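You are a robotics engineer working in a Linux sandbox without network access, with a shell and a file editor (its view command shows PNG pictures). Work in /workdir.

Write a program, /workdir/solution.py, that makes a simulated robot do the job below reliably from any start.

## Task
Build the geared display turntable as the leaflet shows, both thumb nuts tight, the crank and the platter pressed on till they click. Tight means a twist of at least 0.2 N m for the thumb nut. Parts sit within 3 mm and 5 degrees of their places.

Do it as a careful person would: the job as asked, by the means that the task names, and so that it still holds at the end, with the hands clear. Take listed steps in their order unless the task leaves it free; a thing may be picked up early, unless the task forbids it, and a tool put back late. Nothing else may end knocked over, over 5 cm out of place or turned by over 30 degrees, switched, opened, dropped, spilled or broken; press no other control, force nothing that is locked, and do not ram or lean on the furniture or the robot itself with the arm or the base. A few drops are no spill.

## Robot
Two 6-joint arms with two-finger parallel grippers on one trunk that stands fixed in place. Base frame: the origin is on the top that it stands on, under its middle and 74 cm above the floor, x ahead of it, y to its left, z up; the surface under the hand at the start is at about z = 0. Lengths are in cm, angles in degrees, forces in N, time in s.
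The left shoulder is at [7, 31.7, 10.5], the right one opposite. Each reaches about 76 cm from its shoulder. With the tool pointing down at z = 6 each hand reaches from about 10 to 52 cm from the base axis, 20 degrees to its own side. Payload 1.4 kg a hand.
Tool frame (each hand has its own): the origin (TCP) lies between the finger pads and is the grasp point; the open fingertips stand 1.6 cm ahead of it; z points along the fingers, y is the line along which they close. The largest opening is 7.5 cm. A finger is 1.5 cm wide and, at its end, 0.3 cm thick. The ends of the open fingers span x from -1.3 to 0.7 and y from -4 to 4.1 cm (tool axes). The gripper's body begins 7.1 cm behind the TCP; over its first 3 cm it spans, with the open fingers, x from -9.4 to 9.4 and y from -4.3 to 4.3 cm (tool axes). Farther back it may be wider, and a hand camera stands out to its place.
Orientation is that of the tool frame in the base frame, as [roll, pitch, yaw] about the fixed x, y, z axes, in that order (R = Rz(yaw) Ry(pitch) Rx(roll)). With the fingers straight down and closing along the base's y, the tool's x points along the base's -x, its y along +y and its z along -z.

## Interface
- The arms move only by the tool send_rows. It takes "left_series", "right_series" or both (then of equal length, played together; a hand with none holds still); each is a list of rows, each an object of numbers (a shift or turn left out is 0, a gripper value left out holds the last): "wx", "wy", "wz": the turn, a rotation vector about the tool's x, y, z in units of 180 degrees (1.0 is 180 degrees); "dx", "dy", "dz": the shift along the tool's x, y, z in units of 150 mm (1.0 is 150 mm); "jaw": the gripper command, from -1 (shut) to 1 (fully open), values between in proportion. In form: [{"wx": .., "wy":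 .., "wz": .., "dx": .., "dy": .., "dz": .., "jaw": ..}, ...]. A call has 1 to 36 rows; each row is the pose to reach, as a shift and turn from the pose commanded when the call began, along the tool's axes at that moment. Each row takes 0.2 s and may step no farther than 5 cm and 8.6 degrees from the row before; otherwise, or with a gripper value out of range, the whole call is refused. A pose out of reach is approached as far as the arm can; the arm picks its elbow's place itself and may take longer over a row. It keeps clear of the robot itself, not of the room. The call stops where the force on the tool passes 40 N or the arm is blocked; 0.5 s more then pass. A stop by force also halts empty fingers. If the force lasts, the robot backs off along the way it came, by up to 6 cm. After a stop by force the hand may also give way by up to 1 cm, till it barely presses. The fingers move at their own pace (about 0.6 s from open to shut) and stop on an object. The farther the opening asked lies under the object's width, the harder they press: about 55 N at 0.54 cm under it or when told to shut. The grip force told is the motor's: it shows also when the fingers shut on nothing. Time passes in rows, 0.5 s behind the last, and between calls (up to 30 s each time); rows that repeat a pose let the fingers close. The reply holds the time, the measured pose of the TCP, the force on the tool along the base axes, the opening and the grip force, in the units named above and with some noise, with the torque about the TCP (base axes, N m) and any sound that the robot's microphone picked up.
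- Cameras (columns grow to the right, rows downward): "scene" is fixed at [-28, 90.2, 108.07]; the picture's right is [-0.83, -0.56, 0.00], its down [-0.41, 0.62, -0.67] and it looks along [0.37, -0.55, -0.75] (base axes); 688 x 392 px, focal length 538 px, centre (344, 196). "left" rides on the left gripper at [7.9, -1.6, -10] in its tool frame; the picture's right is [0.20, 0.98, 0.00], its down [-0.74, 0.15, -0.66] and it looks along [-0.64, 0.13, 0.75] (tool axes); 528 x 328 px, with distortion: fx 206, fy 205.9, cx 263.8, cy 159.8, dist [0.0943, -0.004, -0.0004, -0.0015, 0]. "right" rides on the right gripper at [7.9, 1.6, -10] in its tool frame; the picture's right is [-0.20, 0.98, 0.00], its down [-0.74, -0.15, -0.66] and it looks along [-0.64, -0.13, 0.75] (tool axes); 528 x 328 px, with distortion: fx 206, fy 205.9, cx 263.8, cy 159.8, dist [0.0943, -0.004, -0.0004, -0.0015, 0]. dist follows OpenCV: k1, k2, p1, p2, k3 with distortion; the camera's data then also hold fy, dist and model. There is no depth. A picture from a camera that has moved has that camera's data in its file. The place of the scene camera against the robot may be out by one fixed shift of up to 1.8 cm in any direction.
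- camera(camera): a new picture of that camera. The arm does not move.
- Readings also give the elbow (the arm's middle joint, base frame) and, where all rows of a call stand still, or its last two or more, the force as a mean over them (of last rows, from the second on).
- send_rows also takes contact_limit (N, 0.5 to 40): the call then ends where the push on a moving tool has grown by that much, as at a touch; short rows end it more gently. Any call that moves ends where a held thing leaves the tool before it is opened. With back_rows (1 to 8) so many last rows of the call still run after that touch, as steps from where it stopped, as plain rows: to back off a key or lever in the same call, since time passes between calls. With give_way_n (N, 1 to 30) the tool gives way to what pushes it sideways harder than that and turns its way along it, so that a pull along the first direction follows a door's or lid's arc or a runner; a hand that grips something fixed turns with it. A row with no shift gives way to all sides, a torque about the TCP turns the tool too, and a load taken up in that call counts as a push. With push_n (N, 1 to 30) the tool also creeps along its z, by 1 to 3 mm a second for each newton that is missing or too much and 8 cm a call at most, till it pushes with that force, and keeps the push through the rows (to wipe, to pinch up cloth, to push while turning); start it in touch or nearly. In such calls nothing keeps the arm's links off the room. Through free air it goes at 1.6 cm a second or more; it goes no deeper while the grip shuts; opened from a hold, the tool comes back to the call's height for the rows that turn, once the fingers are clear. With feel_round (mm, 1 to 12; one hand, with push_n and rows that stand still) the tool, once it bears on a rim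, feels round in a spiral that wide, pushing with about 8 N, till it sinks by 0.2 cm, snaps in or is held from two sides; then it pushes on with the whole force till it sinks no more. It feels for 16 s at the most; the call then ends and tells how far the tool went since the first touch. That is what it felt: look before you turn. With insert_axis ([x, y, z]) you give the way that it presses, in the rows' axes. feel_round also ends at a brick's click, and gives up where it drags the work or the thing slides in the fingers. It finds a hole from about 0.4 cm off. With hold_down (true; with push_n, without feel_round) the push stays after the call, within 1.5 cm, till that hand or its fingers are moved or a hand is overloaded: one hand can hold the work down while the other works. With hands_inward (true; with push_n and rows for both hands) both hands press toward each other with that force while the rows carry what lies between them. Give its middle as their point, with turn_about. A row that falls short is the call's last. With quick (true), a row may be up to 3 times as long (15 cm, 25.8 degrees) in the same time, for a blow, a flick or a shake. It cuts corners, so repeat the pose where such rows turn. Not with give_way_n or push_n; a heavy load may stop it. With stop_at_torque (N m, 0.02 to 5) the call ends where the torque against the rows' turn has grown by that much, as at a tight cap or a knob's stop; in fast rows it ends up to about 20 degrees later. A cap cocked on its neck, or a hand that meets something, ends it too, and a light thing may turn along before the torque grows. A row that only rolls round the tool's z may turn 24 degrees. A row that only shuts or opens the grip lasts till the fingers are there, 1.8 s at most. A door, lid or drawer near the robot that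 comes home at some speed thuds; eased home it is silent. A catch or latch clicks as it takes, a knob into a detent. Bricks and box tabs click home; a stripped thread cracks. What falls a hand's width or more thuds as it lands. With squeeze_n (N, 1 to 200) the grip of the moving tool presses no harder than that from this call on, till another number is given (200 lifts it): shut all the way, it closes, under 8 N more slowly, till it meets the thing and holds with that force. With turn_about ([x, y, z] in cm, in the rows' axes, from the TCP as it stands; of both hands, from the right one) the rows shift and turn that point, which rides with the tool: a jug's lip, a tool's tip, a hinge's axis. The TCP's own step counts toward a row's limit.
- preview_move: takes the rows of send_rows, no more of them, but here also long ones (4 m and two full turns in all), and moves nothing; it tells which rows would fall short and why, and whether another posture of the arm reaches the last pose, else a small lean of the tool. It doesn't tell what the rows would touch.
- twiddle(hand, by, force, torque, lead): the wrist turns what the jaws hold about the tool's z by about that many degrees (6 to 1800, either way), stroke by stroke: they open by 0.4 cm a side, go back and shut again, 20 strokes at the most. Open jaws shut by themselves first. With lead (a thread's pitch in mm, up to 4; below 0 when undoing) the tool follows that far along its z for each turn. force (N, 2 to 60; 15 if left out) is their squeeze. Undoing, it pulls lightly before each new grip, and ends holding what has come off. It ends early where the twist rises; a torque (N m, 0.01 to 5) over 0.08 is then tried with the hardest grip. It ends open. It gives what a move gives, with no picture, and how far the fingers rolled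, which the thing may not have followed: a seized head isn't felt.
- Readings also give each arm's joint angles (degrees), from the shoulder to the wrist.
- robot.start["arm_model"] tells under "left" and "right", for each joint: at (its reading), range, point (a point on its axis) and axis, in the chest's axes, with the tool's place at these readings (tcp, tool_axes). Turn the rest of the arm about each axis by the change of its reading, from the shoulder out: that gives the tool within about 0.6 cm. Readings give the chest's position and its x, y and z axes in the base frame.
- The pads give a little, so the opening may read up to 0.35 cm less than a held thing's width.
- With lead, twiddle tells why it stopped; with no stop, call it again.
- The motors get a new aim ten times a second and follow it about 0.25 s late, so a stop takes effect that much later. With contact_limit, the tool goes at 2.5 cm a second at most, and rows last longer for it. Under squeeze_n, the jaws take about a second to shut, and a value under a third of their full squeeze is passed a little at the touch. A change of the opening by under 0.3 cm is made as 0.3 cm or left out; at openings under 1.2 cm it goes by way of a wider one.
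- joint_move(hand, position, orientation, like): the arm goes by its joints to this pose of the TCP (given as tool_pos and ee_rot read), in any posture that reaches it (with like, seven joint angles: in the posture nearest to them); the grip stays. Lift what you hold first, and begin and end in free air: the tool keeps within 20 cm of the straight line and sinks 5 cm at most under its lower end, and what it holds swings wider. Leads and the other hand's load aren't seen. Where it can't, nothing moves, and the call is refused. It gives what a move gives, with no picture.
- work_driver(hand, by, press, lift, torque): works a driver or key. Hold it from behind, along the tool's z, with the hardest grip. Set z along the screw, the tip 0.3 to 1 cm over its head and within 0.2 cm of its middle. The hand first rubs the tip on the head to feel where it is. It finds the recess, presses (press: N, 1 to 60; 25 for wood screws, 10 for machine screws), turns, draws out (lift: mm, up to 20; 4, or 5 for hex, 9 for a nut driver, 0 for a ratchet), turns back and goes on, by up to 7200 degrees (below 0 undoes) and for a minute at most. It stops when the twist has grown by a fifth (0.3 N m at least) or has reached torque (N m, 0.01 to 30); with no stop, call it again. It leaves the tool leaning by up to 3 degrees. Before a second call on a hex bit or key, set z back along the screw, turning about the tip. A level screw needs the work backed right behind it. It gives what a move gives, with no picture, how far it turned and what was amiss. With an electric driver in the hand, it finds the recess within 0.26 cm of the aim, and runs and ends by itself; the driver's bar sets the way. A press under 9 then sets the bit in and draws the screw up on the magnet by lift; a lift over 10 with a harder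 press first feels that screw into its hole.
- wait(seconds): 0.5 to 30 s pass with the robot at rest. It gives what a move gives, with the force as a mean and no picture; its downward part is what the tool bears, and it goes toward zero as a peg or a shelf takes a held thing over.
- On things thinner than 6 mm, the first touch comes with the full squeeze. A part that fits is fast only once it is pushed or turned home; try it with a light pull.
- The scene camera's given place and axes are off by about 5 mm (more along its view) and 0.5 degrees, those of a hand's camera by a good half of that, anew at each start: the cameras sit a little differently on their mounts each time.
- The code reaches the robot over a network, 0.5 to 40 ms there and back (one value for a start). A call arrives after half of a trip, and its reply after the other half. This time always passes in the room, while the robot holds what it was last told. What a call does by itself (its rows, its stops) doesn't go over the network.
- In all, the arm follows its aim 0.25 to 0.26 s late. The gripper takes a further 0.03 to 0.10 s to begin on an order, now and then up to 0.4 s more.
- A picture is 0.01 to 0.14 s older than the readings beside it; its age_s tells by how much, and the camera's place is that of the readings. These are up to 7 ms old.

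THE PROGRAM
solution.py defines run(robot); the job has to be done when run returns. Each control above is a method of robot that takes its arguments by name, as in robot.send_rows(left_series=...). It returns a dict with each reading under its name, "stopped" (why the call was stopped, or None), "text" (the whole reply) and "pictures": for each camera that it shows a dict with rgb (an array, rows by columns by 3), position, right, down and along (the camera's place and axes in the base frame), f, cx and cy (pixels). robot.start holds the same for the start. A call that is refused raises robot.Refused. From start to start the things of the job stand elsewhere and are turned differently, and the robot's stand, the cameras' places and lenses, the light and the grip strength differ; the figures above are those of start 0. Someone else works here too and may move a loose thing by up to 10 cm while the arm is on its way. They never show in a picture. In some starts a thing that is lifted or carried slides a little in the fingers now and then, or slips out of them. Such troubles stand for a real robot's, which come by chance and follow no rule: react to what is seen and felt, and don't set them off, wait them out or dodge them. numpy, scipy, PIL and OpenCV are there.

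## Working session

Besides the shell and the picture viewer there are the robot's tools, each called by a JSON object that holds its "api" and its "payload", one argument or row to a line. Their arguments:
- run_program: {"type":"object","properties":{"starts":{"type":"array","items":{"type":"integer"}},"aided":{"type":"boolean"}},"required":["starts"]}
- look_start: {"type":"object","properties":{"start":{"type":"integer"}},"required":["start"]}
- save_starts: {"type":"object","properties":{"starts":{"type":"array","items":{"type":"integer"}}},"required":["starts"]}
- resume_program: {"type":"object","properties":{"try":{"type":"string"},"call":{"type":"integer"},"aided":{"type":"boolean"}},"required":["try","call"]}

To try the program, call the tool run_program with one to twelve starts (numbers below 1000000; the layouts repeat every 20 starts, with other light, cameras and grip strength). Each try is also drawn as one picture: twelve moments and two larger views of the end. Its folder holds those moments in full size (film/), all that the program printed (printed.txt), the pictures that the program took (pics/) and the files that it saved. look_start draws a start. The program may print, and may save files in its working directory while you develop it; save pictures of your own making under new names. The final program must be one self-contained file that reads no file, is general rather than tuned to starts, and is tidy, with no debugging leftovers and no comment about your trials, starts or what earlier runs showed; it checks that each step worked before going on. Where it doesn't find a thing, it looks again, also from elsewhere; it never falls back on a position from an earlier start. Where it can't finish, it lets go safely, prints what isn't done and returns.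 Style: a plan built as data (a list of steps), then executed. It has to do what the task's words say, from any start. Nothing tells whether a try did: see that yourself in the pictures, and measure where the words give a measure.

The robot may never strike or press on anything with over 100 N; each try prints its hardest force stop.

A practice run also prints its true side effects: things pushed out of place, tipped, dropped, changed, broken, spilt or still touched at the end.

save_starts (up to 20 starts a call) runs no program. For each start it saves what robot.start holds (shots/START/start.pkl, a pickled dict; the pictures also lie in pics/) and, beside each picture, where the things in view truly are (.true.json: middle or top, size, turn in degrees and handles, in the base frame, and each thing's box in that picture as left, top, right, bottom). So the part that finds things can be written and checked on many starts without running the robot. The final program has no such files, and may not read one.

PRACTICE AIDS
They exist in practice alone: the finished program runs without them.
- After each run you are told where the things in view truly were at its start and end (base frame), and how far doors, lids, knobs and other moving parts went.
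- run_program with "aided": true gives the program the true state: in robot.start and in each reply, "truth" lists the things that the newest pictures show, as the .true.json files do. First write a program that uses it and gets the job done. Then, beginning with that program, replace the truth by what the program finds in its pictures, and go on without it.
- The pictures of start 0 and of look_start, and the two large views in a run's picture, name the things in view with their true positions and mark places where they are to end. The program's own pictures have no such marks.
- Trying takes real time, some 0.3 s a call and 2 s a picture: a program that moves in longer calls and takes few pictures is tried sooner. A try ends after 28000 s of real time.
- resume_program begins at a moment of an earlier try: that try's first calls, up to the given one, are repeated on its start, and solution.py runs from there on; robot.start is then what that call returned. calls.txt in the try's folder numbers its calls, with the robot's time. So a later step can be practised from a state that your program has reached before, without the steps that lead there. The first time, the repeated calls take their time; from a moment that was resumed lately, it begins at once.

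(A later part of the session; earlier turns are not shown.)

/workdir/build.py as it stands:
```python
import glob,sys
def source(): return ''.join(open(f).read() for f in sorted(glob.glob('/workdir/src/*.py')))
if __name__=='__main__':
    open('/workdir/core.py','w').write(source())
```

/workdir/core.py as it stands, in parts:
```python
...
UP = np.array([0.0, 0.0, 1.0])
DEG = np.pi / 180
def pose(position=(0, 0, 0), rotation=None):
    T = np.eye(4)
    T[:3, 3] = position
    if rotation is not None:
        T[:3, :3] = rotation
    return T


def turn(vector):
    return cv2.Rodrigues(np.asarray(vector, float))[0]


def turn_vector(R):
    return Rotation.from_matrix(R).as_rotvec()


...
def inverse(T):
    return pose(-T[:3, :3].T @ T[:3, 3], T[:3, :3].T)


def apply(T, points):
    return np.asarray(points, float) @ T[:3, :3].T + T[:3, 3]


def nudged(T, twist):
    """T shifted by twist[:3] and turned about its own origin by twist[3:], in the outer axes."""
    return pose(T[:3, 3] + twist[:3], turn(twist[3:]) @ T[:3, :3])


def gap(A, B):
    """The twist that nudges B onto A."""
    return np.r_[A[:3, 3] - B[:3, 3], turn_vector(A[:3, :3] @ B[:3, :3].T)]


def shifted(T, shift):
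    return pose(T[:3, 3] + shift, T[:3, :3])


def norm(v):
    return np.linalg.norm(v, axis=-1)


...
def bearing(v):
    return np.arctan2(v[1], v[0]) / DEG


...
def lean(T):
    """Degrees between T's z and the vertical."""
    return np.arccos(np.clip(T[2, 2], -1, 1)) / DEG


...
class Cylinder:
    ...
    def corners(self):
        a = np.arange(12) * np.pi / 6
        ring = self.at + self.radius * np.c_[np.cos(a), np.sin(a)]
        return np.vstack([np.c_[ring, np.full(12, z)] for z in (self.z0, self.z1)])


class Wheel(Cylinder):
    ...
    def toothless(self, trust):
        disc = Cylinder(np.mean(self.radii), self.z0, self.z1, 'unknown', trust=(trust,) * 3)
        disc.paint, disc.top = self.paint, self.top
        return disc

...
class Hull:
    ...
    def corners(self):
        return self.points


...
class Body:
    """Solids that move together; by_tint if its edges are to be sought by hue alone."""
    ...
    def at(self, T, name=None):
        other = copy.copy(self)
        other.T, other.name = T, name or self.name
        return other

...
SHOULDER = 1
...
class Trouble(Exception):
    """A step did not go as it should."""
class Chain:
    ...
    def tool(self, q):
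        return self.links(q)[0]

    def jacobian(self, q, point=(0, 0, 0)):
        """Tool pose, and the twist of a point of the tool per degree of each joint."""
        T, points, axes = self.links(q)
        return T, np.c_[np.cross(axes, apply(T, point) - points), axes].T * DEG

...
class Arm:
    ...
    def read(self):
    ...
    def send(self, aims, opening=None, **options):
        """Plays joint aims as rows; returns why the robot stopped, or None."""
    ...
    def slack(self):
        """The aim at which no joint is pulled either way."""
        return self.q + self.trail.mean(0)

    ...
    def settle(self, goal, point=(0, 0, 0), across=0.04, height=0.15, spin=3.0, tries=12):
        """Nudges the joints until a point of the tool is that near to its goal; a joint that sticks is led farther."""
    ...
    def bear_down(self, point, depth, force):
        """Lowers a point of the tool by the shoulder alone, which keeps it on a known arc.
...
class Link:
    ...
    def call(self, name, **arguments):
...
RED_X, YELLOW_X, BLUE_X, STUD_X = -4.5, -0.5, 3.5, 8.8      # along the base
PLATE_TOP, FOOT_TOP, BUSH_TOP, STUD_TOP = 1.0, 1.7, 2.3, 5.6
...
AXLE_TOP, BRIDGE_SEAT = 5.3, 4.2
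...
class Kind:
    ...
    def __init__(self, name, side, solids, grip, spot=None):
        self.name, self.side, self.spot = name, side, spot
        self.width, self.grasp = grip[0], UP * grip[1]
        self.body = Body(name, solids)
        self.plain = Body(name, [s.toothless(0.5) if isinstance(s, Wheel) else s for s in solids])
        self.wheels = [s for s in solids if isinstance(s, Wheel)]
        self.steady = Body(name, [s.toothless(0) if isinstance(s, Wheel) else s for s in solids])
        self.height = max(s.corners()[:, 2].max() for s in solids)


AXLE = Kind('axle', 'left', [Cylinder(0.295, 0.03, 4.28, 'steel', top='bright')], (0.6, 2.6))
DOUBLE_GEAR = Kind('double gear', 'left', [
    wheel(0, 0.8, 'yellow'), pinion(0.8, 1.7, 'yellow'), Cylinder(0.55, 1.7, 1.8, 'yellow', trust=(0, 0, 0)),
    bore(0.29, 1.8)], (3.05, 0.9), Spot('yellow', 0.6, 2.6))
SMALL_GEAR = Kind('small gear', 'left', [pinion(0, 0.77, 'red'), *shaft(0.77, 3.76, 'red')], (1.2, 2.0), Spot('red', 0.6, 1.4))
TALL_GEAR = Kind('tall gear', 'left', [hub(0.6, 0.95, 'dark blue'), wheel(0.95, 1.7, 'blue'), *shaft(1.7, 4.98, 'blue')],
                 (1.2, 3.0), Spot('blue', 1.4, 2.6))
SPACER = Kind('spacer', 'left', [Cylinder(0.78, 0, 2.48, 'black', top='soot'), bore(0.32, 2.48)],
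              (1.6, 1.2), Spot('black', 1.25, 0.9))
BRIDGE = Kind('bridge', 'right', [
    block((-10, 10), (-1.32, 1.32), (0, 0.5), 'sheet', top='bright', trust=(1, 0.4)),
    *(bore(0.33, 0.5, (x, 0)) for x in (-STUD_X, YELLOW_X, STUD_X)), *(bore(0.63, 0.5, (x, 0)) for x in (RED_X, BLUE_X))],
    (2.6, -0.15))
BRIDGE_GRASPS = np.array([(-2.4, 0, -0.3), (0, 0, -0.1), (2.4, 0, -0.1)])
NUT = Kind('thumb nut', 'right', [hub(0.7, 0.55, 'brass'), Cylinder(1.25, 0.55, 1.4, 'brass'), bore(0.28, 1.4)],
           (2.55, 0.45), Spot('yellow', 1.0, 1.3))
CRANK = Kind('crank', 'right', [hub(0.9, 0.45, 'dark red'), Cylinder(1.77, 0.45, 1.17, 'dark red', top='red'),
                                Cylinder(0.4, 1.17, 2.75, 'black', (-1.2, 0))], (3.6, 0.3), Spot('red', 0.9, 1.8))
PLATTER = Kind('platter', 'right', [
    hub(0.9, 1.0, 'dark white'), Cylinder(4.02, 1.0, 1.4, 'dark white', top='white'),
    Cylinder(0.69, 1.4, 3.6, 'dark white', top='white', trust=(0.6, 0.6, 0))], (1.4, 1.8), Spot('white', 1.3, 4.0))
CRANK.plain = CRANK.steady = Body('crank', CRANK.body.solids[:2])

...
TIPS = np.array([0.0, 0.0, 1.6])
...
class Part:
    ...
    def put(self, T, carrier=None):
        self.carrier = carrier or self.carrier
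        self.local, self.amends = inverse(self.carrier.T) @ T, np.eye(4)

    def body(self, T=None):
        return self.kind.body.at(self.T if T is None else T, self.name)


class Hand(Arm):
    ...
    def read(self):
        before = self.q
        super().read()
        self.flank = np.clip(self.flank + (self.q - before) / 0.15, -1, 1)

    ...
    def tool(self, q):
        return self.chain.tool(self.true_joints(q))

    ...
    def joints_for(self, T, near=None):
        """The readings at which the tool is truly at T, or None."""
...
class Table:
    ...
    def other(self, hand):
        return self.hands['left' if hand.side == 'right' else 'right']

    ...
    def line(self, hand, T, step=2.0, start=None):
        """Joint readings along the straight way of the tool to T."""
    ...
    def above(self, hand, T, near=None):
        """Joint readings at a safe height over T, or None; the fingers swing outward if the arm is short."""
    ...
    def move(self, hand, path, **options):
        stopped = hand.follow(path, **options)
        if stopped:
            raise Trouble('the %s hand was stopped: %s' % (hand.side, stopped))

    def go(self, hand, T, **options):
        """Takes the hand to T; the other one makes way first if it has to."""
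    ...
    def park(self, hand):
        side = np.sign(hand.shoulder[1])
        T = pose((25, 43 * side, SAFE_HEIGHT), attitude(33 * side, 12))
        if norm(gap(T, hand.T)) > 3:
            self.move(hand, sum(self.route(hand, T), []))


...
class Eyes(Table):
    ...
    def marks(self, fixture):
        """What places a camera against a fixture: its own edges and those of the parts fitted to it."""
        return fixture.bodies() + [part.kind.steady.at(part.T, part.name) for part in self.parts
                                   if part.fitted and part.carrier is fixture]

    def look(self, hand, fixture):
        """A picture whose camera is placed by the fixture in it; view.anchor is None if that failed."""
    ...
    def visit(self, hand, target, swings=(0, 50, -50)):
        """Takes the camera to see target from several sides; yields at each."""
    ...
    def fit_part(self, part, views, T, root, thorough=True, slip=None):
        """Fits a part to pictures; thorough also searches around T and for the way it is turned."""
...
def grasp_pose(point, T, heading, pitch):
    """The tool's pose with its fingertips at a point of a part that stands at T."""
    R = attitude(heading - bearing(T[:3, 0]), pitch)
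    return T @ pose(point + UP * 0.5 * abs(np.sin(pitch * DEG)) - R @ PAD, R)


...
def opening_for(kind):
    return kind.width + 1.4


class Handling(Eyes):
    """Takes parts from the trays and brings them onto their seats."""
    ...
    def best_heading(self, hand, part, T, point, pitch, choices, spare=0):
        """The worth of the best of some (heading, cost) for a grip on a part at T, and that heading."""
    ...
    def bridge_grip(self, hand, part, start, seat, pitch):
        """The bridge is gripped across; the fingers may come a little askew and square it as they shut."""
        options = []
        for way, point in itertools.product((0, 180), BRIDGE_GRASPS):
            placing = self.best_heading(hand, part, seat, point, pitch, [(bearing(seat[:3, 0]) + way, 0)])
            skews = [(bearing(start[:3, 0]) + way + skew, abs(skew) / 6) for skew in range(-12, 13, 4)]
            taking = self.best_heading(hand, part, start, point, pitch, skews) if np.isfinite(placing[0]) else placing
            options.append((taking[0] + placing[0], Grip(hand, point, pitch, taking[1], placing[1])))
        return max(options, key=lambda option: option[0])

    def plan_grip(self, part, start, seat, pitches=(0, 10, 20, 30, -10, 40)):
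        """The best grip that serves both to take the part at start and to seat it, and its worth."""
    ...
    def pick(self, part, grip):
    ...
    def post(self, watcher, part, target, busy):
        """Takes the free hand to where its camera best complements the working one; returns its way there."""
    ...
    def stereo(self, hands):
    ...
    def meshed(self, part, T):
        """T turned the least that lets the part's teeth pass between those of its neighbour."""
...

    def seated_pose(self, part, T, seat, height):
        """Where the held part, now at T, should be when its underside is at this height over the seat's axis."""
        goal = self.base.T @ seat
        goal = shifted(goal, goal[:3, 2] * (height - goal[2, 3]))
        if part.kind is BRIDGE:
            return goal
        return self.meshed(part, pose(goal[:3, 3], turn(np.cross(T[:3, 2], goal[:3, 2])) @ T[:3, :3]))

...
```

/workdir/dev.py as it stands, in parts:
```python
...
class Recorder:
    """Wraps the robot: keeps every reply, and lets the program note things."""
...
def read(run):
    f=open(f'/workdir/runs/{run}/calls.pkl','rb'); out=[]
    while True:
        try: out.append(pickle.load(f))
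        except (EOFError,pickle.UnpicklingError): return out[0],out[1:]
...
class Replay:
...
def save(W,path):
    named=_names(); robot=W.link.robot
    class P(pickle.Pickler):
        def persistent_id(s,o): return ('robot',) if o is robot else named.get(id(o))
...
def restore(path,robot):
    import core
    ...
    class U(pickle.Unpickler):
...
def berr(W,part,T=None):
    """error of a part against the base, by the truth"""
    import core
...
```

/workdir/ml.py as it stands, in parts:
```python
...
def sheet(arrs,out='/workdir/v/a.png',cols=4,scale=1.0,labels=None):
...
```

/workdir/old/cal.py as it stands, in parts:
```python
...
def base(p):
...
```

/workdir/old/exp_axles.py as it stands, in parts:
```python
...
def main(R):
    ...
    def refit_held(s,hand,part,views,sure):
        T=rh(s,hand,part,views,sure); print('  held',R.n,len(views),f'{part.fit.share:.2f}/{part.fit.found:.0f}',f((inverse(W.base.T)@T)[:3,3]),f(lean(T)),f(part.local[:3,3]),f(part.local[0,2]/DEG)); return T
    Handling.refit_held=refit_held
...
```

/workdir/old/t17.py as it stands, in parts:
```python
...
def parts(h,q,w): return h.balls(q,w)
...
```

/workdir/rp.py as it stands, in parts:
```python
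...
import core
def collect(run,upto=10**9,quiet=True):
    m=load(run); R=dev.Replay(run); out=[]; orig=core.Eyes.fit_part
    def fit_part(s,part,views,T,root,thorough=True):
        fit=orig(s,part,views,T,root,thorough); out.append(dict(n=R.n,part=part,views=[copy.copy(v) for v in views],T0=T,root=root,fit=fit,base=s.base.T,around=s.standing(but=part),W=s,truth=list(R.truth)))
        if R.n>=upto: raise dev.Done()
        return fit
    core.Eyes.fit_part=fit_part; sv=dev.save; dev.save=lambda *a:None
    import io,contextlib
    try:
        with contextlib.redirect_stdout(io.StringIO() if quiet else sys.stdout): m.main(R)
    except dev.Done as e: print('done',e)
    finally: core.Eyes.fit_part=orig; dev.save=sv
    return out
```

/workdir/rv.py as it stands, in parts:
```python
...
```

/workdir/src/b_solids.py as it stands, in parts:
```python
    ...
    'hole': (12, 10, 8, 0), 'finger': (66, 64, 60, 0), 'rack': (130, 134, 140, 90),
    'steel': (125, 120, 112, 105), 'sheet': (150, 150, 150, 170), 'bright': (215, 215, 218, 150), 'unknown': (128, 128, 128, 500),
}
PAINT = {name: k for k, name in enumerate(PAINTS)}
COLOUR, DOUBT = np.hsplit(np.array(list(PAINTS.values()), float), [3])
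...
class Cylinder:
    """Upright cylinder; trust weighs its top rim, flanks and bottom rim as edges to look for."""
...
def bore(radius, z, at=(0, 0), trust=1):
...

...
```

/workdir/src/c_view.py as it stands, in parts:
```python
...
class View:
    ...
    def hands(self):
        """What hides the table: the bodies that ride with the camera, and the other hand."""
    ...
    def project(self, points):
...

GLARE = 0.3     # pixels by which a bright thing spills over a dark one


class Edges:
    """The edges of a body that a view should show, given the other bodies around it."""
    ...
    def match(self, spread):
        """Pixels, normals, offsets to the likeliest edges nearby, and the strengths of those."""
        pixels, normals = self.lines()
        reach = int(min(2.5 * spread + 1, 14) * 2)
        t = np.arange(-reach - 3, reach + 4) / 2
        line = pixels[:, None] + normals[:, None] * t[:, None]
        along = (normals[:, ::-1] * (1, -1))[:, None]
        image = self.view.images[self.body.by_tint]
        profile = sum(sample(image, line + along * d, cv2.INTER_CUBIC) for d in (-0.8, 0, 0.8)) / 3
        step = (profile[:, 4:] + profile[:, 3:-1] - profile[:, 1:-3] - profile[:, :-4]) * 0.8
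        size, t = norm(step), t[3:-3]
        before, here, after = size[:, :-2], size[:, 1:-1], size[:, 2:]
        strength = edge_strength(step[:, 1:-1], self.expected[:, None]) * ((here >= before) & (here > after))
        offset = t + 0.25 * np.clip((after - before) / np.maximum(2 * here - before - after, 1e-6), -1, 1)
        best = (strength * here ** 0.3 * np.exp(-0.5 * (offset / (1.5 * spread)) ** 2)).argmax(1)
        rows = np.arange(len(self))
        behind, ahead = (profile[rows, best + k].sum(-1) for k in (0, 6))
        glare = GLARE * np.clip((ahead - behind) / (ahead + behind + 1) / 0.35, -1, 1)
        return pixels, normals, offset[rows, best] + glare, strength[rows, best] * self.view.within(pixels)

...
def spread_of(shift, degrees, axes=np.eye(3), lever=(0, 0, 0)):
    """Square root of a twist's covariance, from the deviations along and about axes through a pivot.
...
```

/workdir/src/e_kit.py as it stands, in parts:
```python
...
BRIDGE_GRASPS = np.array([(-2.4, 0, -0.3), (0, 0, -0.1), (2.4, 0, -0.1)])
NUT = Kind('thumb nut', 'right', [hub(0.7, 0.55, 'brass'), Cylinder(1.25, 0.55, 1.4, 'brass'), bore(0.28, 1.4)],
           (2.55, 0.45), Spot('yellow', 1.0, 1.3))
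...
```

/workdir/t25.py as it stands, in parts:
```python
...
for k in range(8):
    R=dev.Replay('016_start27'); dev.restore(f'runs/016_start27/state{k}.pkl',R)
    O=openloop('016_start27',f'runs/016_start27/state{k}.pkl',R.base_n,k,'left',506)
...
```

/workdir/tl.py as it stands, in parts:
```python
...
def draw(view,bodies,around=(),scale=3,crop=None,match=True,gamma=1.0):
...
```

```bash
cd /workdir; python - <<'E'
p='src/c_view.py'; s=open(p).read()
s=s.replace('''        behind, ahead = (profile[rows, best + k].sum(-1) for k in (0, 6))
        glare = GLARE * np.clip((ahead - behind) / (ahead + behind + 1) / 0.35, -1, 1)
''','').replace(" + glare,",",").replace("GLARE = 0.3     # pixels by which a bright thing spills over a dark one\n\n\n","")
open(p,'w').write(s)
p='src/e_kit.py'; s=open(p).read()
s=s.replace("BRIDGE_GRASPS = np.array([(-2.4, 0, -0.3), (0, 0, -0.1), (2.4, 0, -0.1)])","BRIDGE_GRASPS = [((-2.4, 0, -0.3), 0), ((-4.5, 0, -0.3), 1), ((0, 0, -0.1), 2), ((2.4, 0, -0.1), 5)]    # each with its drawback")
s=s.replace("        self.steady = Body(name, [s.toothless(0) if isinstance(s, Wheel) else s for s in solids])\n","").replace("CRANK.plain = CRANK.steady = ","CRANK.plain = ")
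open(p,'w').write(s)
p='src/h_seeing.py'; s=open(p).read()
s=s.replace('''[part.kind.steady.at(part.T, part.name) for part in self.parts
                                   if part.fitted and part.carrier is fixture]''','''[part.body() for part in self.parts if part.fitted and part.carrier is fixture]''')
open(p,'w').write(s)
p='src/i_handling.py'; s=open(p).read()
s=s.replace('''        for way, point in itertools.product((0, 180), BRIDGE_GRASPS):
            placing = self.best_heading(hand, part, seat, point, pitch, [(bearing(seat[:3, 0]) + way, 0)])''','''        for way, (point, drawback) in itertools.product((0, 180), BRIDGE_GRASPS):
            placing = self.best_heading(hand, part, seat, point, pitch, [(bearing(seat[:3, 0]) + way, drawback)])''')
a=s.index("    def seated_pose(self")
s=s[:a]+'''    def refit_fitted(self, part, views):
        """Finds how a part on the base leans and is turned just now."""
        play = 0.3 if part.kind in (BRIDGE, SPACER, NUT) else 1.3
        root = spread_of((0.03, 0.03, 0.05), (play, play, 0.2 if part.kind is BRIDGE else 2))
        fit = self.fit_part(part, views, part.T, root, thorough=False)
        if fit.share > 0.55 and fit.found > 14:
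            part.put(fit.T)

    def lined_up(self, part, spot):
        """Where the held part should be for its origin to lie at a spot of the base."""
        T, goal = part.T, self.base.T @ pose(spot)
        if part.kind is BRIDGE:
            return goal
        return self.meshed(part, pose(goal[:3, 3], turn(np.cross(T[:3, 2], UP)) @ T[:3, :3]))

    def joints_to(self, part, spot):
        hand = part.carrier
        goal = hand.joints_for(self.lined_up(part, spot) @ inverse(part.T) @ hand.T, hand.q)
        if goal is None:
            raise Trouble('the %s cannot be brought to its place' % part.name)
        return goal

    def hover(self, part, spot, hole, height, across):
        """Brings the part to that height on the arc that leads through spot; tells whether it was there already."""
        hand, point = part.carrier, apply(part.local, hole)
        goal = self.joints_to(part, spot)
        goal[SHOULDER] += height / hand.chain.jacobian(goal, point)[1][2, SHOULDER]
        way, before = gap(hand.tool(goal), hand.T), hand.q
        if norm(way[:3]) > 0.4 or norm(way[3:]) > 2 * DEG:
            self.move(hand, self.line(hand, hand.tool(goal), 0.5))
        hand.settle(goal, point, across, spin=0.3 if part.kind is BRIDGE else 0.8 if part.kind.wheels else 4.0)
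        return before is hand.q

    def watch(self, part, sure=True):
        """Looks at the held part over the base with both cameras."""
        views = self.stereo([self.other(part.carrier), part.carrier])
        self.refit_held(part.carrier, part, views, sure)
        return views

    def sink(self, part, spot, force):
        """Lowers the held part along its pin to a spot; tells whether it got there."""
        hand = part.carrier
        if part.T[2, 3] - spot[2] > 0.4:
            goal = hand.tool(self.joints_to(part, spot + UP * 0.2))
            self.move(hand, self.line(hand, goal, 0.2), learn=False)
        return hand.bear_down(TIPS, part.T[2, 3] - spot[2], force)
'''
open(p,'w').write(s)
E
cat > src/j_plan.py <<'E'


# ---------------------------------------------------------------- the job

Entry = namedtuple('Entry', 'x height pin')     # where along a part and how high a hole meets its pin; the pin, if loose
Step = namedtuple('Step', 'name kind x seat entries finish')

PLAN = [
    Step('red axle', AXLE, RED_X, PLATE_TOP, [Entry(0, BUSH_TOP, None)], 'lower'),
    Step('yellow axle', AXLE, YELLOW_X, PLATE_TOP, [Entry(0, BUSH_TOP, None)], 'lower'),
    Step('blue axle', AXLE, BLUE_X, PLATE_TOP, [Entry(0, BUSH_TOP, None)], 'lower'),
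    Step('yellow gear', DOUBLE_GEAR, YELLOW_X, BUSH_TOP, [Entry(0, AXLE_TOP, 'yellow axle')], 'lower'),
    Step('red gear', SMALL_GEAR, RED_X, BUSH_TOP, [Entry(0, AXLE_TOP, 'red axle')], 'lower'),
    Step('blue gear', TALL_GEAR, BLUE_X, BUSH_TOP, [Entry(0, AXLE_TOP, 'blue axle')], 'lower'),
    Step('first spacer', SPACER, -STUD_X, FOOT_TOP, [Entry(0, STUD_TOP, None)], 'lower'),
    Step('second spacer', SPACER, STUD_X, FOOT_TOP, [Entry(0, STUD_TOP, None)], 'lower'),
    Step('bridge', BRIDGE, 0, BRIDGE_SEAT,
         [Entry(BLUE_X, 7.3, 'blue gear'), Entry(RED_X, 6.1, 'red gear'), Entry(0, STUD_TOP, None)], 'lower'),
    Step('first thumb nut', NUT, -STUD_X, 4.7, [Entry(0, STUD_TOP, None)], 'screw'),
    Step('second thumb nut', NUT, STUD_X, 4.7, [Entry(0, STUD_TOP, None)], 'screw'),
    Step('crank', CRANK, RED_X, 5.2, [Entry(0, 6.1, 'red gear')], 'press'),
    Step('platter', PLATTER, BLUE_X, 6.2, [Entry(0, 7.3, 'blue gear')], 'press'),
]


class Job(Handling):
    def part(self, name):
        return next(part for part in self.parts if part.name == name)

    def spot(self, step, entry):
        """Where on the base the part's origin is as a hole meets its pin."""
        spot = np.array([step.x, 0, entry.height])
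        if entry.pin:
            pin = self.part(entry.pin)
            leaning = apply(pin.local, UP * pin.kind.height)[:2] - (step.x + entry.x, 0)
            spot[:2] += 0.7 * np.clip(leaning, -0.25, 0.25)
        return spot

    def approach(self, step, part):
        hand, grip, first = part.carrier, part.grip, step.entries[0]
        low = grasp_pose(grip.point, self.base.T @ pose((step.x, 0, step.seat)), grip.placing, grip.pitch)
        self.go(hand, shifted(low, UP * (first.height + 2 - step.seat)))
        self.look(hand, self.base)
        busy = [hand.q, hand.joints_for(low, hand.q), self.above(hand, low, hand.q)]
        back = self.post(self.other(hand), part, apply(self.base.T, (step.x + first.x, 0, first.height)), busy)
        self.watch(part, sure=False)
        self.hover(part, self.spot(step, first), (first.x, 0, 0), 0.9, 0.08)
        return back

    def enter(self, step, part, entry):
        hand, hole = part.carrier, (entry.x, 0, 0)
        for attempt in range(3):
            for across in (0.03, 0.04, 0.05, 0.07):
                views = self.watch(part)
                if entry.pin and across == 0.03:
                    self.refit_fitted(self.part(entry.pin), views)
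                if self.hover(part, self.spot(step, entry), hole, 0.3, across):
                    break
            hand.bear_down(apply(part.local, hole), apply(part.T, hole)[2] - entry.height + 0.35, 5)
            self.watch(part)
            if apply(part.T, hole)[2] < entry.height - 0.2:
                return
            self.move(hand, self.line(hand, shifted(hand.T, UP * 0.5), 0.3), learn=False)
        raise Trouble('the %s does not go on' % part.name)
E
python build.py
cat > solution.py <<'E'
import sys,time; sys.path.insert(0,'/workdir')
from core import *
import dev
def f(x): return np.round(x,2).tolist()
FROM=('016_start27',8)
def main(R):
    t0=time.process_time()
    W=dev.restore(f'/workdir/runs/{FROM[0]}/state{FROM[1]}.pkl',R); W.__class__=Job
    for p,s in zip(W.parts,PLAN): p.name=s.name
    rh=Handling.refit_held
    def refit_held(s,hand,part,views,sure):
        T=rh(s,hand,part,views,sure); U=inverse(W.base.T)@T; e=dev.berr(W,part)
        print('  held',R.n,len(views),f'{part.fit.share:.2f}/{part.fit.found:.0f}',f(U[:3,3]),f(turn_vector(U[:3,:3])/DEG),'err',f(e[:3]@W.base.T[:3,:3])); return T
    Handling.refit_held=refit_held
    k=8; step,part=PLAN[k],W.parts[k]
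    seat=pose((step.x,0,step.seat))
    for _ in W.visit(W.hands['left'],W.base.T[:3,3]+UP,(0,)):
        V=[W.look(W.hands['left'],W.base)]
        for p in W.parts[3:6]: W.refit_fitted(p,V)
    w,grip=W.plan_grip(part,part.T,W.base.T@seat); print(w,grip.hand.side,grip[1:]); hand=grip.hand
    W.park(W.other(hand))
    W.pick(part,grip); print(R.n,hand.width)
    back=W.approach(step,part); hands=[W.other(hand),hand]
    dev.save(W,'stateA.pkl'); print('A',R.n)
    for e in step.entries:
        W.enter(step,part,e); print('entered',R.n,f(W.spot(step,e)))
    print('sunk',W.sink(part,seat[:3,3]+UP*.05,5)); W.watch(part)
    hand.send([hand.slack()]*2); hand.send([hand.aim]*2,opening=opening_for(part.kind))
    T=part.T; part.put(T,W.base); part.fitted=True
    W.move(hand,W.line(hand,shifted(hand.T,UP*3),0.7))
    V=W.stereo(hands); fit=W.fit_part(part,V,T,spread_of((.1,.1,.3),(2,2,.5))); part.put(fit.T); print('  final',f(part.local[:3,3]),f(lean(fit.T)),f(fit.share))
    if back: W.move(W.other(hand),back)
    dev.save(W,f'state9.pkl'); print(R.n,'cpu',round(time.process_time()-t0))
    return W
def run(robot): main(dev.Recorder(robot))
E
```

```text
(no output)
```

{"api": "resume_program", "payload": {
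  "try": "016_start27",
  "call": 506,
  "aided": true
}}

```text
start 27: the program ran to its end; ended at 938 s after 119 calls; force stops 0; side effects: none; picture: runs/018_start27/film.png
truly, at the start (base frame, cm): turntable base middle [25.0, 1.6, 2.8], turned 40.0 degrees; axle middle [21.3, 30.8, 3.0], turned -92.0 degrees; axle middle [21.1, 26.8, 3.0], turned -92.0 degrees; axle middle [21.0, 22.8, 3.0], turned -92.0 degrees; small gear middle [31.6, 36.6, 2.4], turned -92.0 degrees; double gear middle [31.4, 29.9, 1.4], turned -92.0 degrees; tall gear middle [31.2, 22.4, 3.0], turned -92.0 degrees; spacer middle [25.2, 36.9, 1.8], turned -56.0 degrees; spacer middle [25.9, 26.6, 1.8], turned -92.0 degrees; bridge middle [22.3, -22.5, 1.7], turned -90.0 degrees; thumb nut middle [28.1, -14.0, 1.2], turned -90.0 degrees; thumb nut middle [29.5, -19.5, 1.2], turned 37.0 degrees; hand crank middle [35.0, -15.5, 1.9], turned -90.0 degrees; platter middle [31.7, -29.7, 2.3], turned -68.0 degrees; gear tray middle [27.4, 29.6, 1.0], turned -92.0 degrees; platter tray middle [29.5, -22.5, 0.7], turned -90.0 degrees
truly, at the end (base frame, cm): turntable base middle [25.0, 1.6, 2.8], turned 40.0 degrees; axle middle [24.6, 1.3, 3.1], turned 175.0 degrees; small gear middle [21.5, -1.3, 4.1], turned -177.0 degrees; double gear middle [24.5, 1.3, 3.1], turned -147.0 degrees; tall gear middle [27.7, 3.9, 4.7], turned -125.0 degrees; spacer middle [31.7, 7.3, 2.9], turned -129.0 degrees; spacer middle [18.2, -4.0, 2.9], turned -151.0 degrees; bridge middle [25.0, 1.7, 4.4], turned 40.0 degrees; thumb nut middle [28.1, -14.0, 1.2], turned -90.0 degrees; thumb nut middle [29.5, -19.5, 1.2], turned 37.0 degrees; hand crank middle [35.0, -15.5,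 1.9], turned -90.0 degrees; platter middle [31.7, -29.7, 2.3], turned -68.0 degrees; gear tray middle [27.4, 29.6, 1.0], turned -92.0 degrees; platter tray middle [29.5, -22.5, 0.7], turned -90.0 degrees; turntable leaflet middle [56.0, 3.8, 13.3], turned -98.0 degrees
11.044788901377842 right ((-2.4, 0, -0.3), 0, np.float64(-87.83837426002621), np.float64(38.09442764376734))
12 2.5
  held 17 2 0.67/215 [-0.11, 0.27, 9.8] [0.43, -0.39, 0.59] err [-0.15, -0.09, 0.36]
A 26
  held 28 2 0.77/226 [0.26, 0.11, 7.71] [0.04, -0.79, 0.2] err [-0.08, -0.13, 0.16]
  held 34 2 0.79/236 [0.04, -0.05, 7.71] [-0.54, -0.33, -0.19] err [-0.02, -0.13, 0.16]
  held 39 2 0.78/230 [0.0, -0.01, 7.69] [-0.4, -0.22, 0.11] err [0.02, -0.15, 0.14]
  held 45 2 0.78/232 [0.03, 0.14, 7.69] [0.05, -0.33, 0.16] err [-0.02, -0.08, 0.14]
  held 51 2 0.82/248 [-0.04, 0.07, 7.0] [-0.5, 0.65, 0.04] err [-0.08, -0.15, 0.16]
entered 51 [0.0, 0.02, 7.3]
  held 53 2 0.81/245 [-0.01, 0.06, 6.99] [-0.49, 0.64, 0.04] err [-0.06, -0.16, 0.14]
  held 62 2 0.80/231 [-0.0, -0.03, 6.21] [-0.01, -0.08, -0.07] err [-0.07, -0.1, 0.16]
  held 70 2 0.80/227 [0.02, -0.02, 6.24] [0.06, -0.12, -0.08] err [-0.04, -0.1, 0.09]
  held 80 2 0.81/226 [0.04, 0.03, 6.51] [0.3, -0.53, -0.12] err [-0.03, -0.05, 0.16]
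  held 85 2 0.82/238 [-0.1, 0.0, 5.76] [-0.12, 0.62, -0.15] err [-0.08, -0.14, 0.22]
entered 85 [-0.02, -0.0, 6.1]
  held 87 2 0.81/234 [-0.07, -0.0, 5.71] [-0.11, 0.65, -0.16] err [-0.05, -0.14, 0.17]
  held 100 2 0.83/240 [0.07, 0.02, 6.04] [-0.06, -0.12, 0.07] err [0.01, -0.06, 0.09]
  held 103 2 0.82/236 [0.06, 0.02, 6.03] [-0.02, -0.09, 0.09] err [-0.06, -0.14, 0.09]
  held 110 2 0.76/209 [-0.15, -0.03, 4.97] [-0.66, 1.56, 0.02] err [-0.06, -0.09, 0.23]
entered 110 [0.0, 0.0, 5.6]
sunk True
  held 113 2 0.69/181 [0.03, -0.03, 4.2] [-0.12, 0.36, -0.01] err [-0.03, -0.1, 0.05]
  final [0.02, -0.02, 4.2] 1.05 0.73
119 cpu 40
```

```bash
cd /workdir; tail -3 runs/018_start27/calls.txt | cut -c1-200; head -3 runs/018_start27/calls.txt | cut -c1-200
cat > solution.py <<'E'
import sys,time; sys.path.insert(0,'/workdir')
from core import *
import dev
def f(x): return np.round(x,2).tolist()
FROM=('018_start27',9)
def main(R):
    t0=time.process_time()
    W=dev.restore(f'/workdir/runs/{FROM[0]}/state{FROM[1]}.pkl',R)
    rh=Handling.refit_held
    def refit_held(s,hand,part,views,sure):
        T=rh(s,hand,part,views,sure); U=inverse(W.base.T)@T; e=dev.berr(W,part)
        print('  held',R.n,len(views),f'{part.fit.share:.2f}/{part.fit.found:.0f}',f(U[:3,3]),f(lean(U)),'err',f(e[:3]@W.base.T[:3,:3]),f(part.local[:3,3])); return T
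    Handling.refit_held=refit_held
    k=9; step,part=PLAN[k],W.parts[k]
    seat=pose((step.x,0,step.seat))
    w,grip=W.plan_grip(part,part.T,W.base.T@seat,(0,)); print(w,grip.hand.side,grip[1:]); hand=grip.hand
    W.park(W.other(hand))
    W.pick(part,grip); print(R.n,hand.width)
    back=W.approach(step,part); hands=[W.other(hand),hand]
    entry=step.entries[0]; hole=(0,0,0)
    for across in (0.03, 0.04, 0.05, 0.07):
        views = W.watch(part)
        if W.hover(part, W.spot(step, entry), hole, 0.3, across): break
    dev.save(W,'stateA.pkl'); print('A',R.n)
    print(hand.bear_down(apply(part.local, hole), part.T[2,3] - step.seat, 3)); W.watch(part)
    dev.save(W,'stateB.pkl'); print('B',R.n,f(hand.q))
    def nut(): return [(t['centre'],t['yaw'],t['tilt'],t['foot_top_z']) for t in R.truth if t['name']=='thumb nut' and t['centre'][2]>3]
    print(nut())
    r=W.link.call('twiddle',hand=hand.side,by=360,lead=1,force=15); print(r['text'][:900]); W.link.call('camera',camera='left'); print(nut())
    r=W.link.call('twiddle',hand=hand.side,by=720,lead=1,force=15); print(r['text'][:300]); W.link.call('camera',camera='left'); print(nut())
    return W
def run(robot): main(dev.Recorder(robot))
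E
```

```text
623 929.0 s camera
624 930.3 s camera
625 938.3 s send_rows
1 3.5 s send_rows
2 6.6 s send_rows
3 9.4 s send_rows
```

{"api": "resume_program", "payload": {
  "try": "018_start27",
  "call": 625,
  "aided": true
}}

```text
start 27: the program crashed; ended at 969 s after 14 calls; force stops 0; side effects: tt nut1 is still touched; picture: runs/019_start27/film.png
truly, at the start (base frame, cm): turntable base middle [25.0, 1.6, 2.8], turned 40.0 degrees; axle middle [21.3, 30.8, 3.0], turned -92.0 degrees; axle middle [21.1, 26.8, 3.0], turned -92.0 degrees; axle middle [21.0, 22.8, 3.0], turned -92.0 degrees; small gear middle [31.6, 36.6, 2.4], turned -92.0 degrees; double gear middle [31.4, 29.9, 1.4], turned -92.0 degrees; tall gear middle [31.2, 22.4, 3.0], turned -92.0 degrees; spacer middle [25.2, 36.9, 1.8], turned -56.0 degrees; spacer middle [25.9, 26.6, 1.8], turned -92.0 degrees; bridge middle [22.3, -22.5, 1.7], turned -90.0 degrees; thumb nut middle [28.1, -14.0, 1.2], turned -90.0 degrees; thumb nut middle [29.5, -19.5, 1.2], turned 37.0 degrees; hand crank middle [35.0, -15.5, 1.9], turned -90.0 degrees; platter middle [31.7, -29.7, 2.3], turned -68.0 degrees; gear tray middle [27.4, 29.6, 1.0], turned -92.0 degrees; platter tray middle [29.5, -22.5, 0.7], turned -90.0 degrees
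truly, at the end (base frame, cm): turntable base middle [25.0, 1.6, 2.8], turned 40.0 degrees; axle middle [24.6, 1.3, 3.1], turned 175.0 degrees; small gear middle [21.5, -1.3, 4.1], turned -177.0 degrees; double gear middle [24.5, 1.3, 3.1], turned -147.0 degrees; tall gear middle [27.7, 3.9, 4.7], turned -125.0 degrees; spacer middle [31.7, 7.3, 2.9], turned -129.0 degrees; spacer middle [18.2, -4.0, 2.9], turned -151.0 degrees; bridge middle [25.0, 1.7, 4.4], turned 40.0 degrees; thumb nut middle [28.1, -14.0, 1.2], turned -90.0 degrees; thumb nut middle [18.3, -3.8, 8.2], turned 50.0 degrees; hand crank middle [35.0, -15.5, 1.9], turned -90.0 degrees; platter middle [31.7, -29.7, 2.3], turned -68.0 degrees; gear tray middle [27.4, 29.6, 1.0], turned -92.0 degrees; platter tray middle [29.5, -22.5, 0.7], turned -90.0 degrees; turntable leaflet middle [56.0, 3.8, 13.3], turned -98.0 degrees
11.401743305057865 right (array([0.  , 0.  , 0.45]), 0, np.float64(23.525271479995833), np.float64(36.06837613315453))
9 2.42
Traceback (most recent call last):
  File "solution.py", line 32, in run
    def run(robot): main(dev.Recorder(robot))
                    ~~~~^^^^^^^^^^^^^^^^^^^^^
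  File "solution.py", line 19, in main
    back=W.approach(step,part); hands=[W.other(hand),hand]
  File "/workdir/core.py", line 1910, in approach
    self.watch(part, sure=False)
    ~~~~~~~~~~^^^^^^^^^^^^^^^^^^
  File "/workdir/core.py", line 1855, in watch
    self.refit_held(part.carrier, part, views, sure)
    ~~~~~~~~~~~~~~~^^^^^^^^^^^^^^^^^^^^^^^^^^^^^^^^^
  File "solution.py", line 11, in refit_held
    T=rh(s,hand,part,views,sure); U=inverse(W.base.T)@T; e=dev.berr(W,part)
  File "/workdir/core.py", line 1802, in refit_held
    raise Trouble('the %s is not seen in the fingers' % part.name)
core.Trouble: the first thumb nut is not seen in the fingers
```

```bash
cd /workdir; python - <<'E'
s=open('rp.py').read()
s=s.replace("    except dev.Done as e: print('done',e)\n","    except (dev.Done,core.Trouble) as e: print('done',e)\n")
s+='''
def show(L,ns,scale=6,cols=4,pad=14,gamma=.8):
    ims=[];lab=[]
    for e in L:
        if e['n'] in ns:
            for v in e['views']:
                b=e['part'].body(e['fit'].T if v is e['views'][-1] else nudged(e['fit'].T,e['fit'].slip)); p=v.project(apply(b.T,np.vstack([s.corners() for s in b.solids])))
                lo=np.maximum(p.min(0)-pad,0).astype(int); hi=np.minimum(p.max(0)+pad,v.size).astype(int)
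                if (hi-lo).min()<4: continue
                ims.append(draw(v,[b],e['around'],min(scale,max(1,int(480/(hi-lo).max()))),(*lo,*hi),gamma=gamma)); lab.append(f"{e['n']} {v.hand.side} {e['fit'].share:.2f}/{e['fit'].found:.0f}")
    sheet(ims,cols=cols,labels=lab)
'''
open('rp.py','w').write(s)
E
cat > t26.py <<'E'
from rp import *
L=collect(sys.argv[1]); print([(e['n'],e['part'].name,round(e['fit'].share,2)) for e in L][-40:])
show(L,list(map(int,sys.argv[2:])) or [e['n'] for e in L][-6:])
E
python t26.py 019_start27
```

```text
Traceback (most recent call last):
  File "/workdir/t26.py", line 2, in <module>
    L=collect(sys.argv[1]); print([(e['n'],e['part'].name,round(e['fit'].share,2)) for e in L][-40:])
  File "/workdir/rp.py", line 13, in collect
    with contextlib.redirect_stdout(io.StringIO() if quiet else sys.stdout): m.main(R)
                                                                             ~~~~~~^^^
  File "/workdir/runs/019_start27/solution.py", line 19, in main
    back=W.approach(step,part); hands=[W.other(hand),hand]
  File "/workdir/core.py", line 1910, in approach
    self.watch(part, sure=False)
    ~~~~~~~~~~^^^^^^^^^^^^^^^^^^
  File "/workdir/core.py", line 1855, in watch
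    self.refit_held(part.carrier, part, views, sure)
    ~~~~~~~~~~~~~~~^^^^^^^^^^^^^^^^^^^^^^^^^^^^^^^^^
  File "/workdir/runs/019_start27/solution.py", line 11, in refit_held
    T=rh(s,hand,part,views,sure); U=inverse(W.base.T)@T; e=dev.berr(W,part)
  File "/workdir/core.py", line 1797, in refit_held
    fit = self.fit_part(part, views, T, root, loose, None if views[0].hand is hand else np.linalg.cholesky(both))
TypeError: collect.<locals>.fit_part() takes from 5 to 6 positional arguments but 7 were given
```

View /workdir/v/a.png

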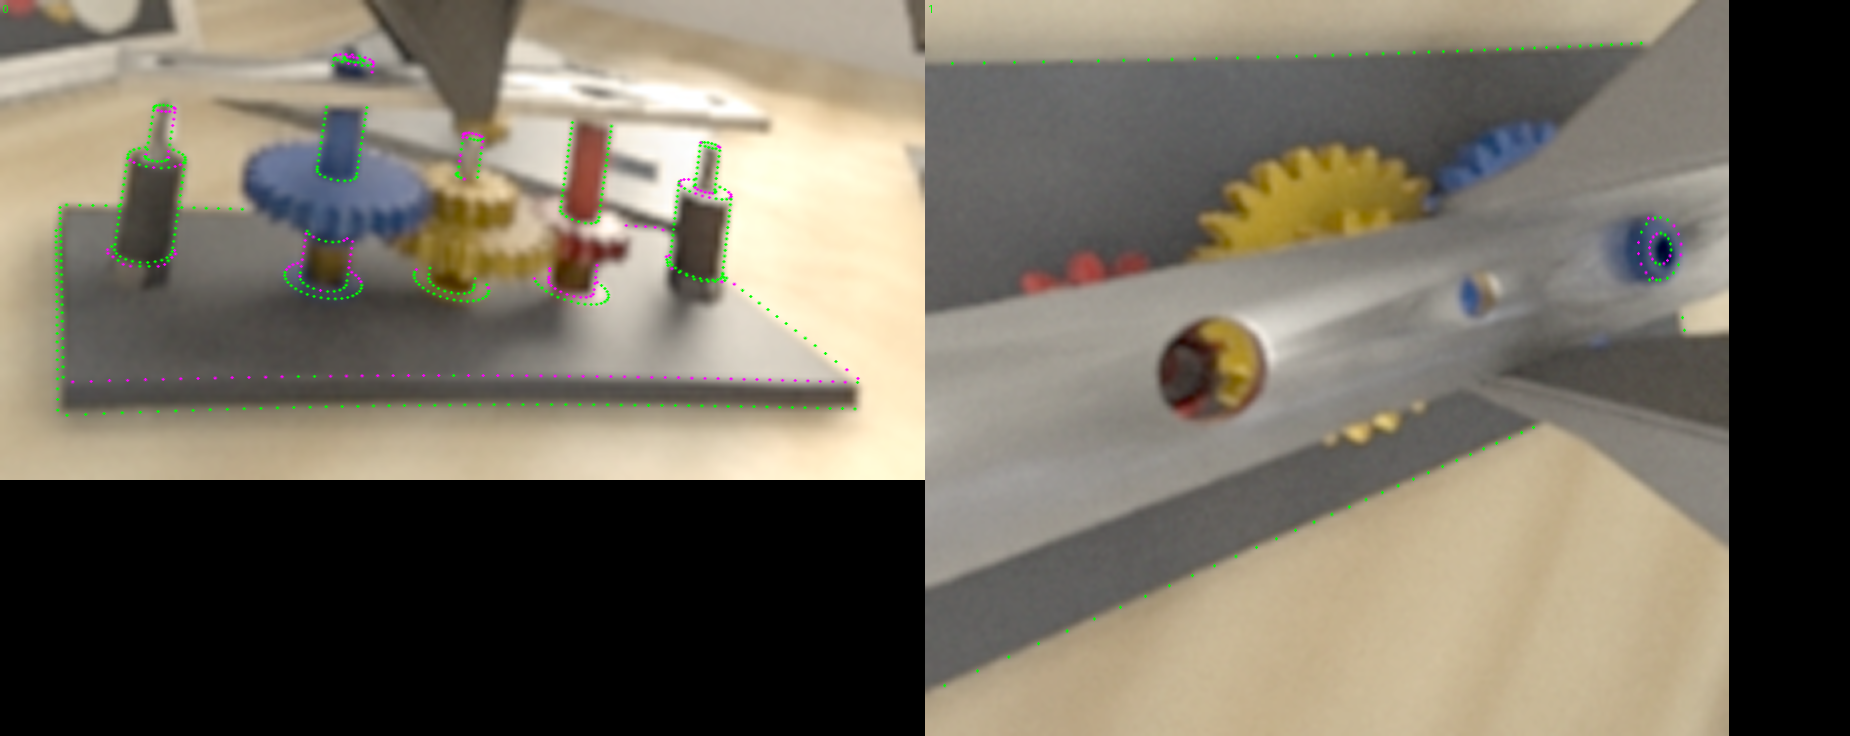

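```bash
cd /workdir; sed -i 's/def fit_part(s,part,views,T,root,thorough=True):/def fit_part(s,part,views,T,root,thorough=True,slip=None):/; s/fit=orig(s,part,views,T,root,thorough);/fit=orig(s,part,views,T,root,thorough,slip);/' rp.py; python t26.py 019_start27
```

```text
done the first thumb nut is not seen in the fingers
[(2, 'first thumb nut', np.float64(0.91)), (4, 'first thumb nut', np.float64(0.9)), (6, 'first thumb nut', np.float64(0.78)), (14, 'first thumb nut', np.float64(0.37))]
```

View /workdir/v/a.png

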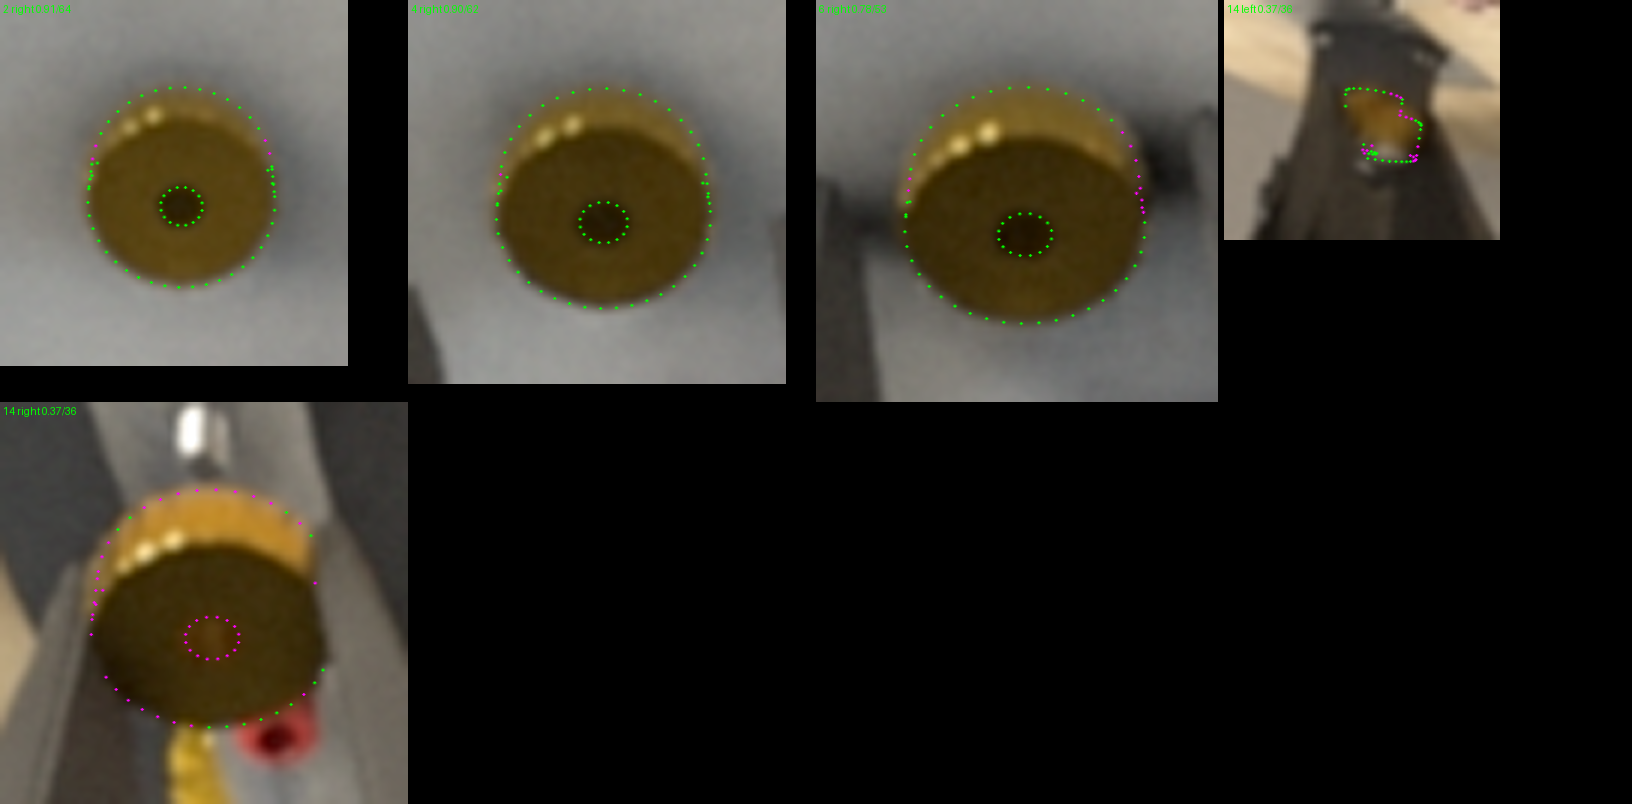

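```bash
cd /workdir; python - <<'E'
p='src/b_solids.py'; s=open(p).read()
s=s.replace("""'unknown': (128, 128, 128, 500),
}""","""'unknown': (128, 128, 128, 500),
    'dark brass': (80, 60, 16, 100),
}""")
open(p,'w').write(s)
p='src/e_kit.py'; s=open(p).read()
s=s.replace("Cylinder(1.25, 0.55, 1.4, 'brass'), bore(0.28, 1.4)],","Cylinder(1.27, 0.55, 1.4, 'brass', top='dark brass'),\n                                  bore(0.28, 1.4, trust=0.3)],")
open(p,'w').write(s)
E
python build.py; python t26.py 019_start27
```

```text
done call 10: camera recorded, send_rows asked
[(2, 'first thumb nut', np.float64(0.87)), (4, 'first thumb nut', np.float64(0.88)), (6, 'first thumb nut', np.float64(0.78))]
```

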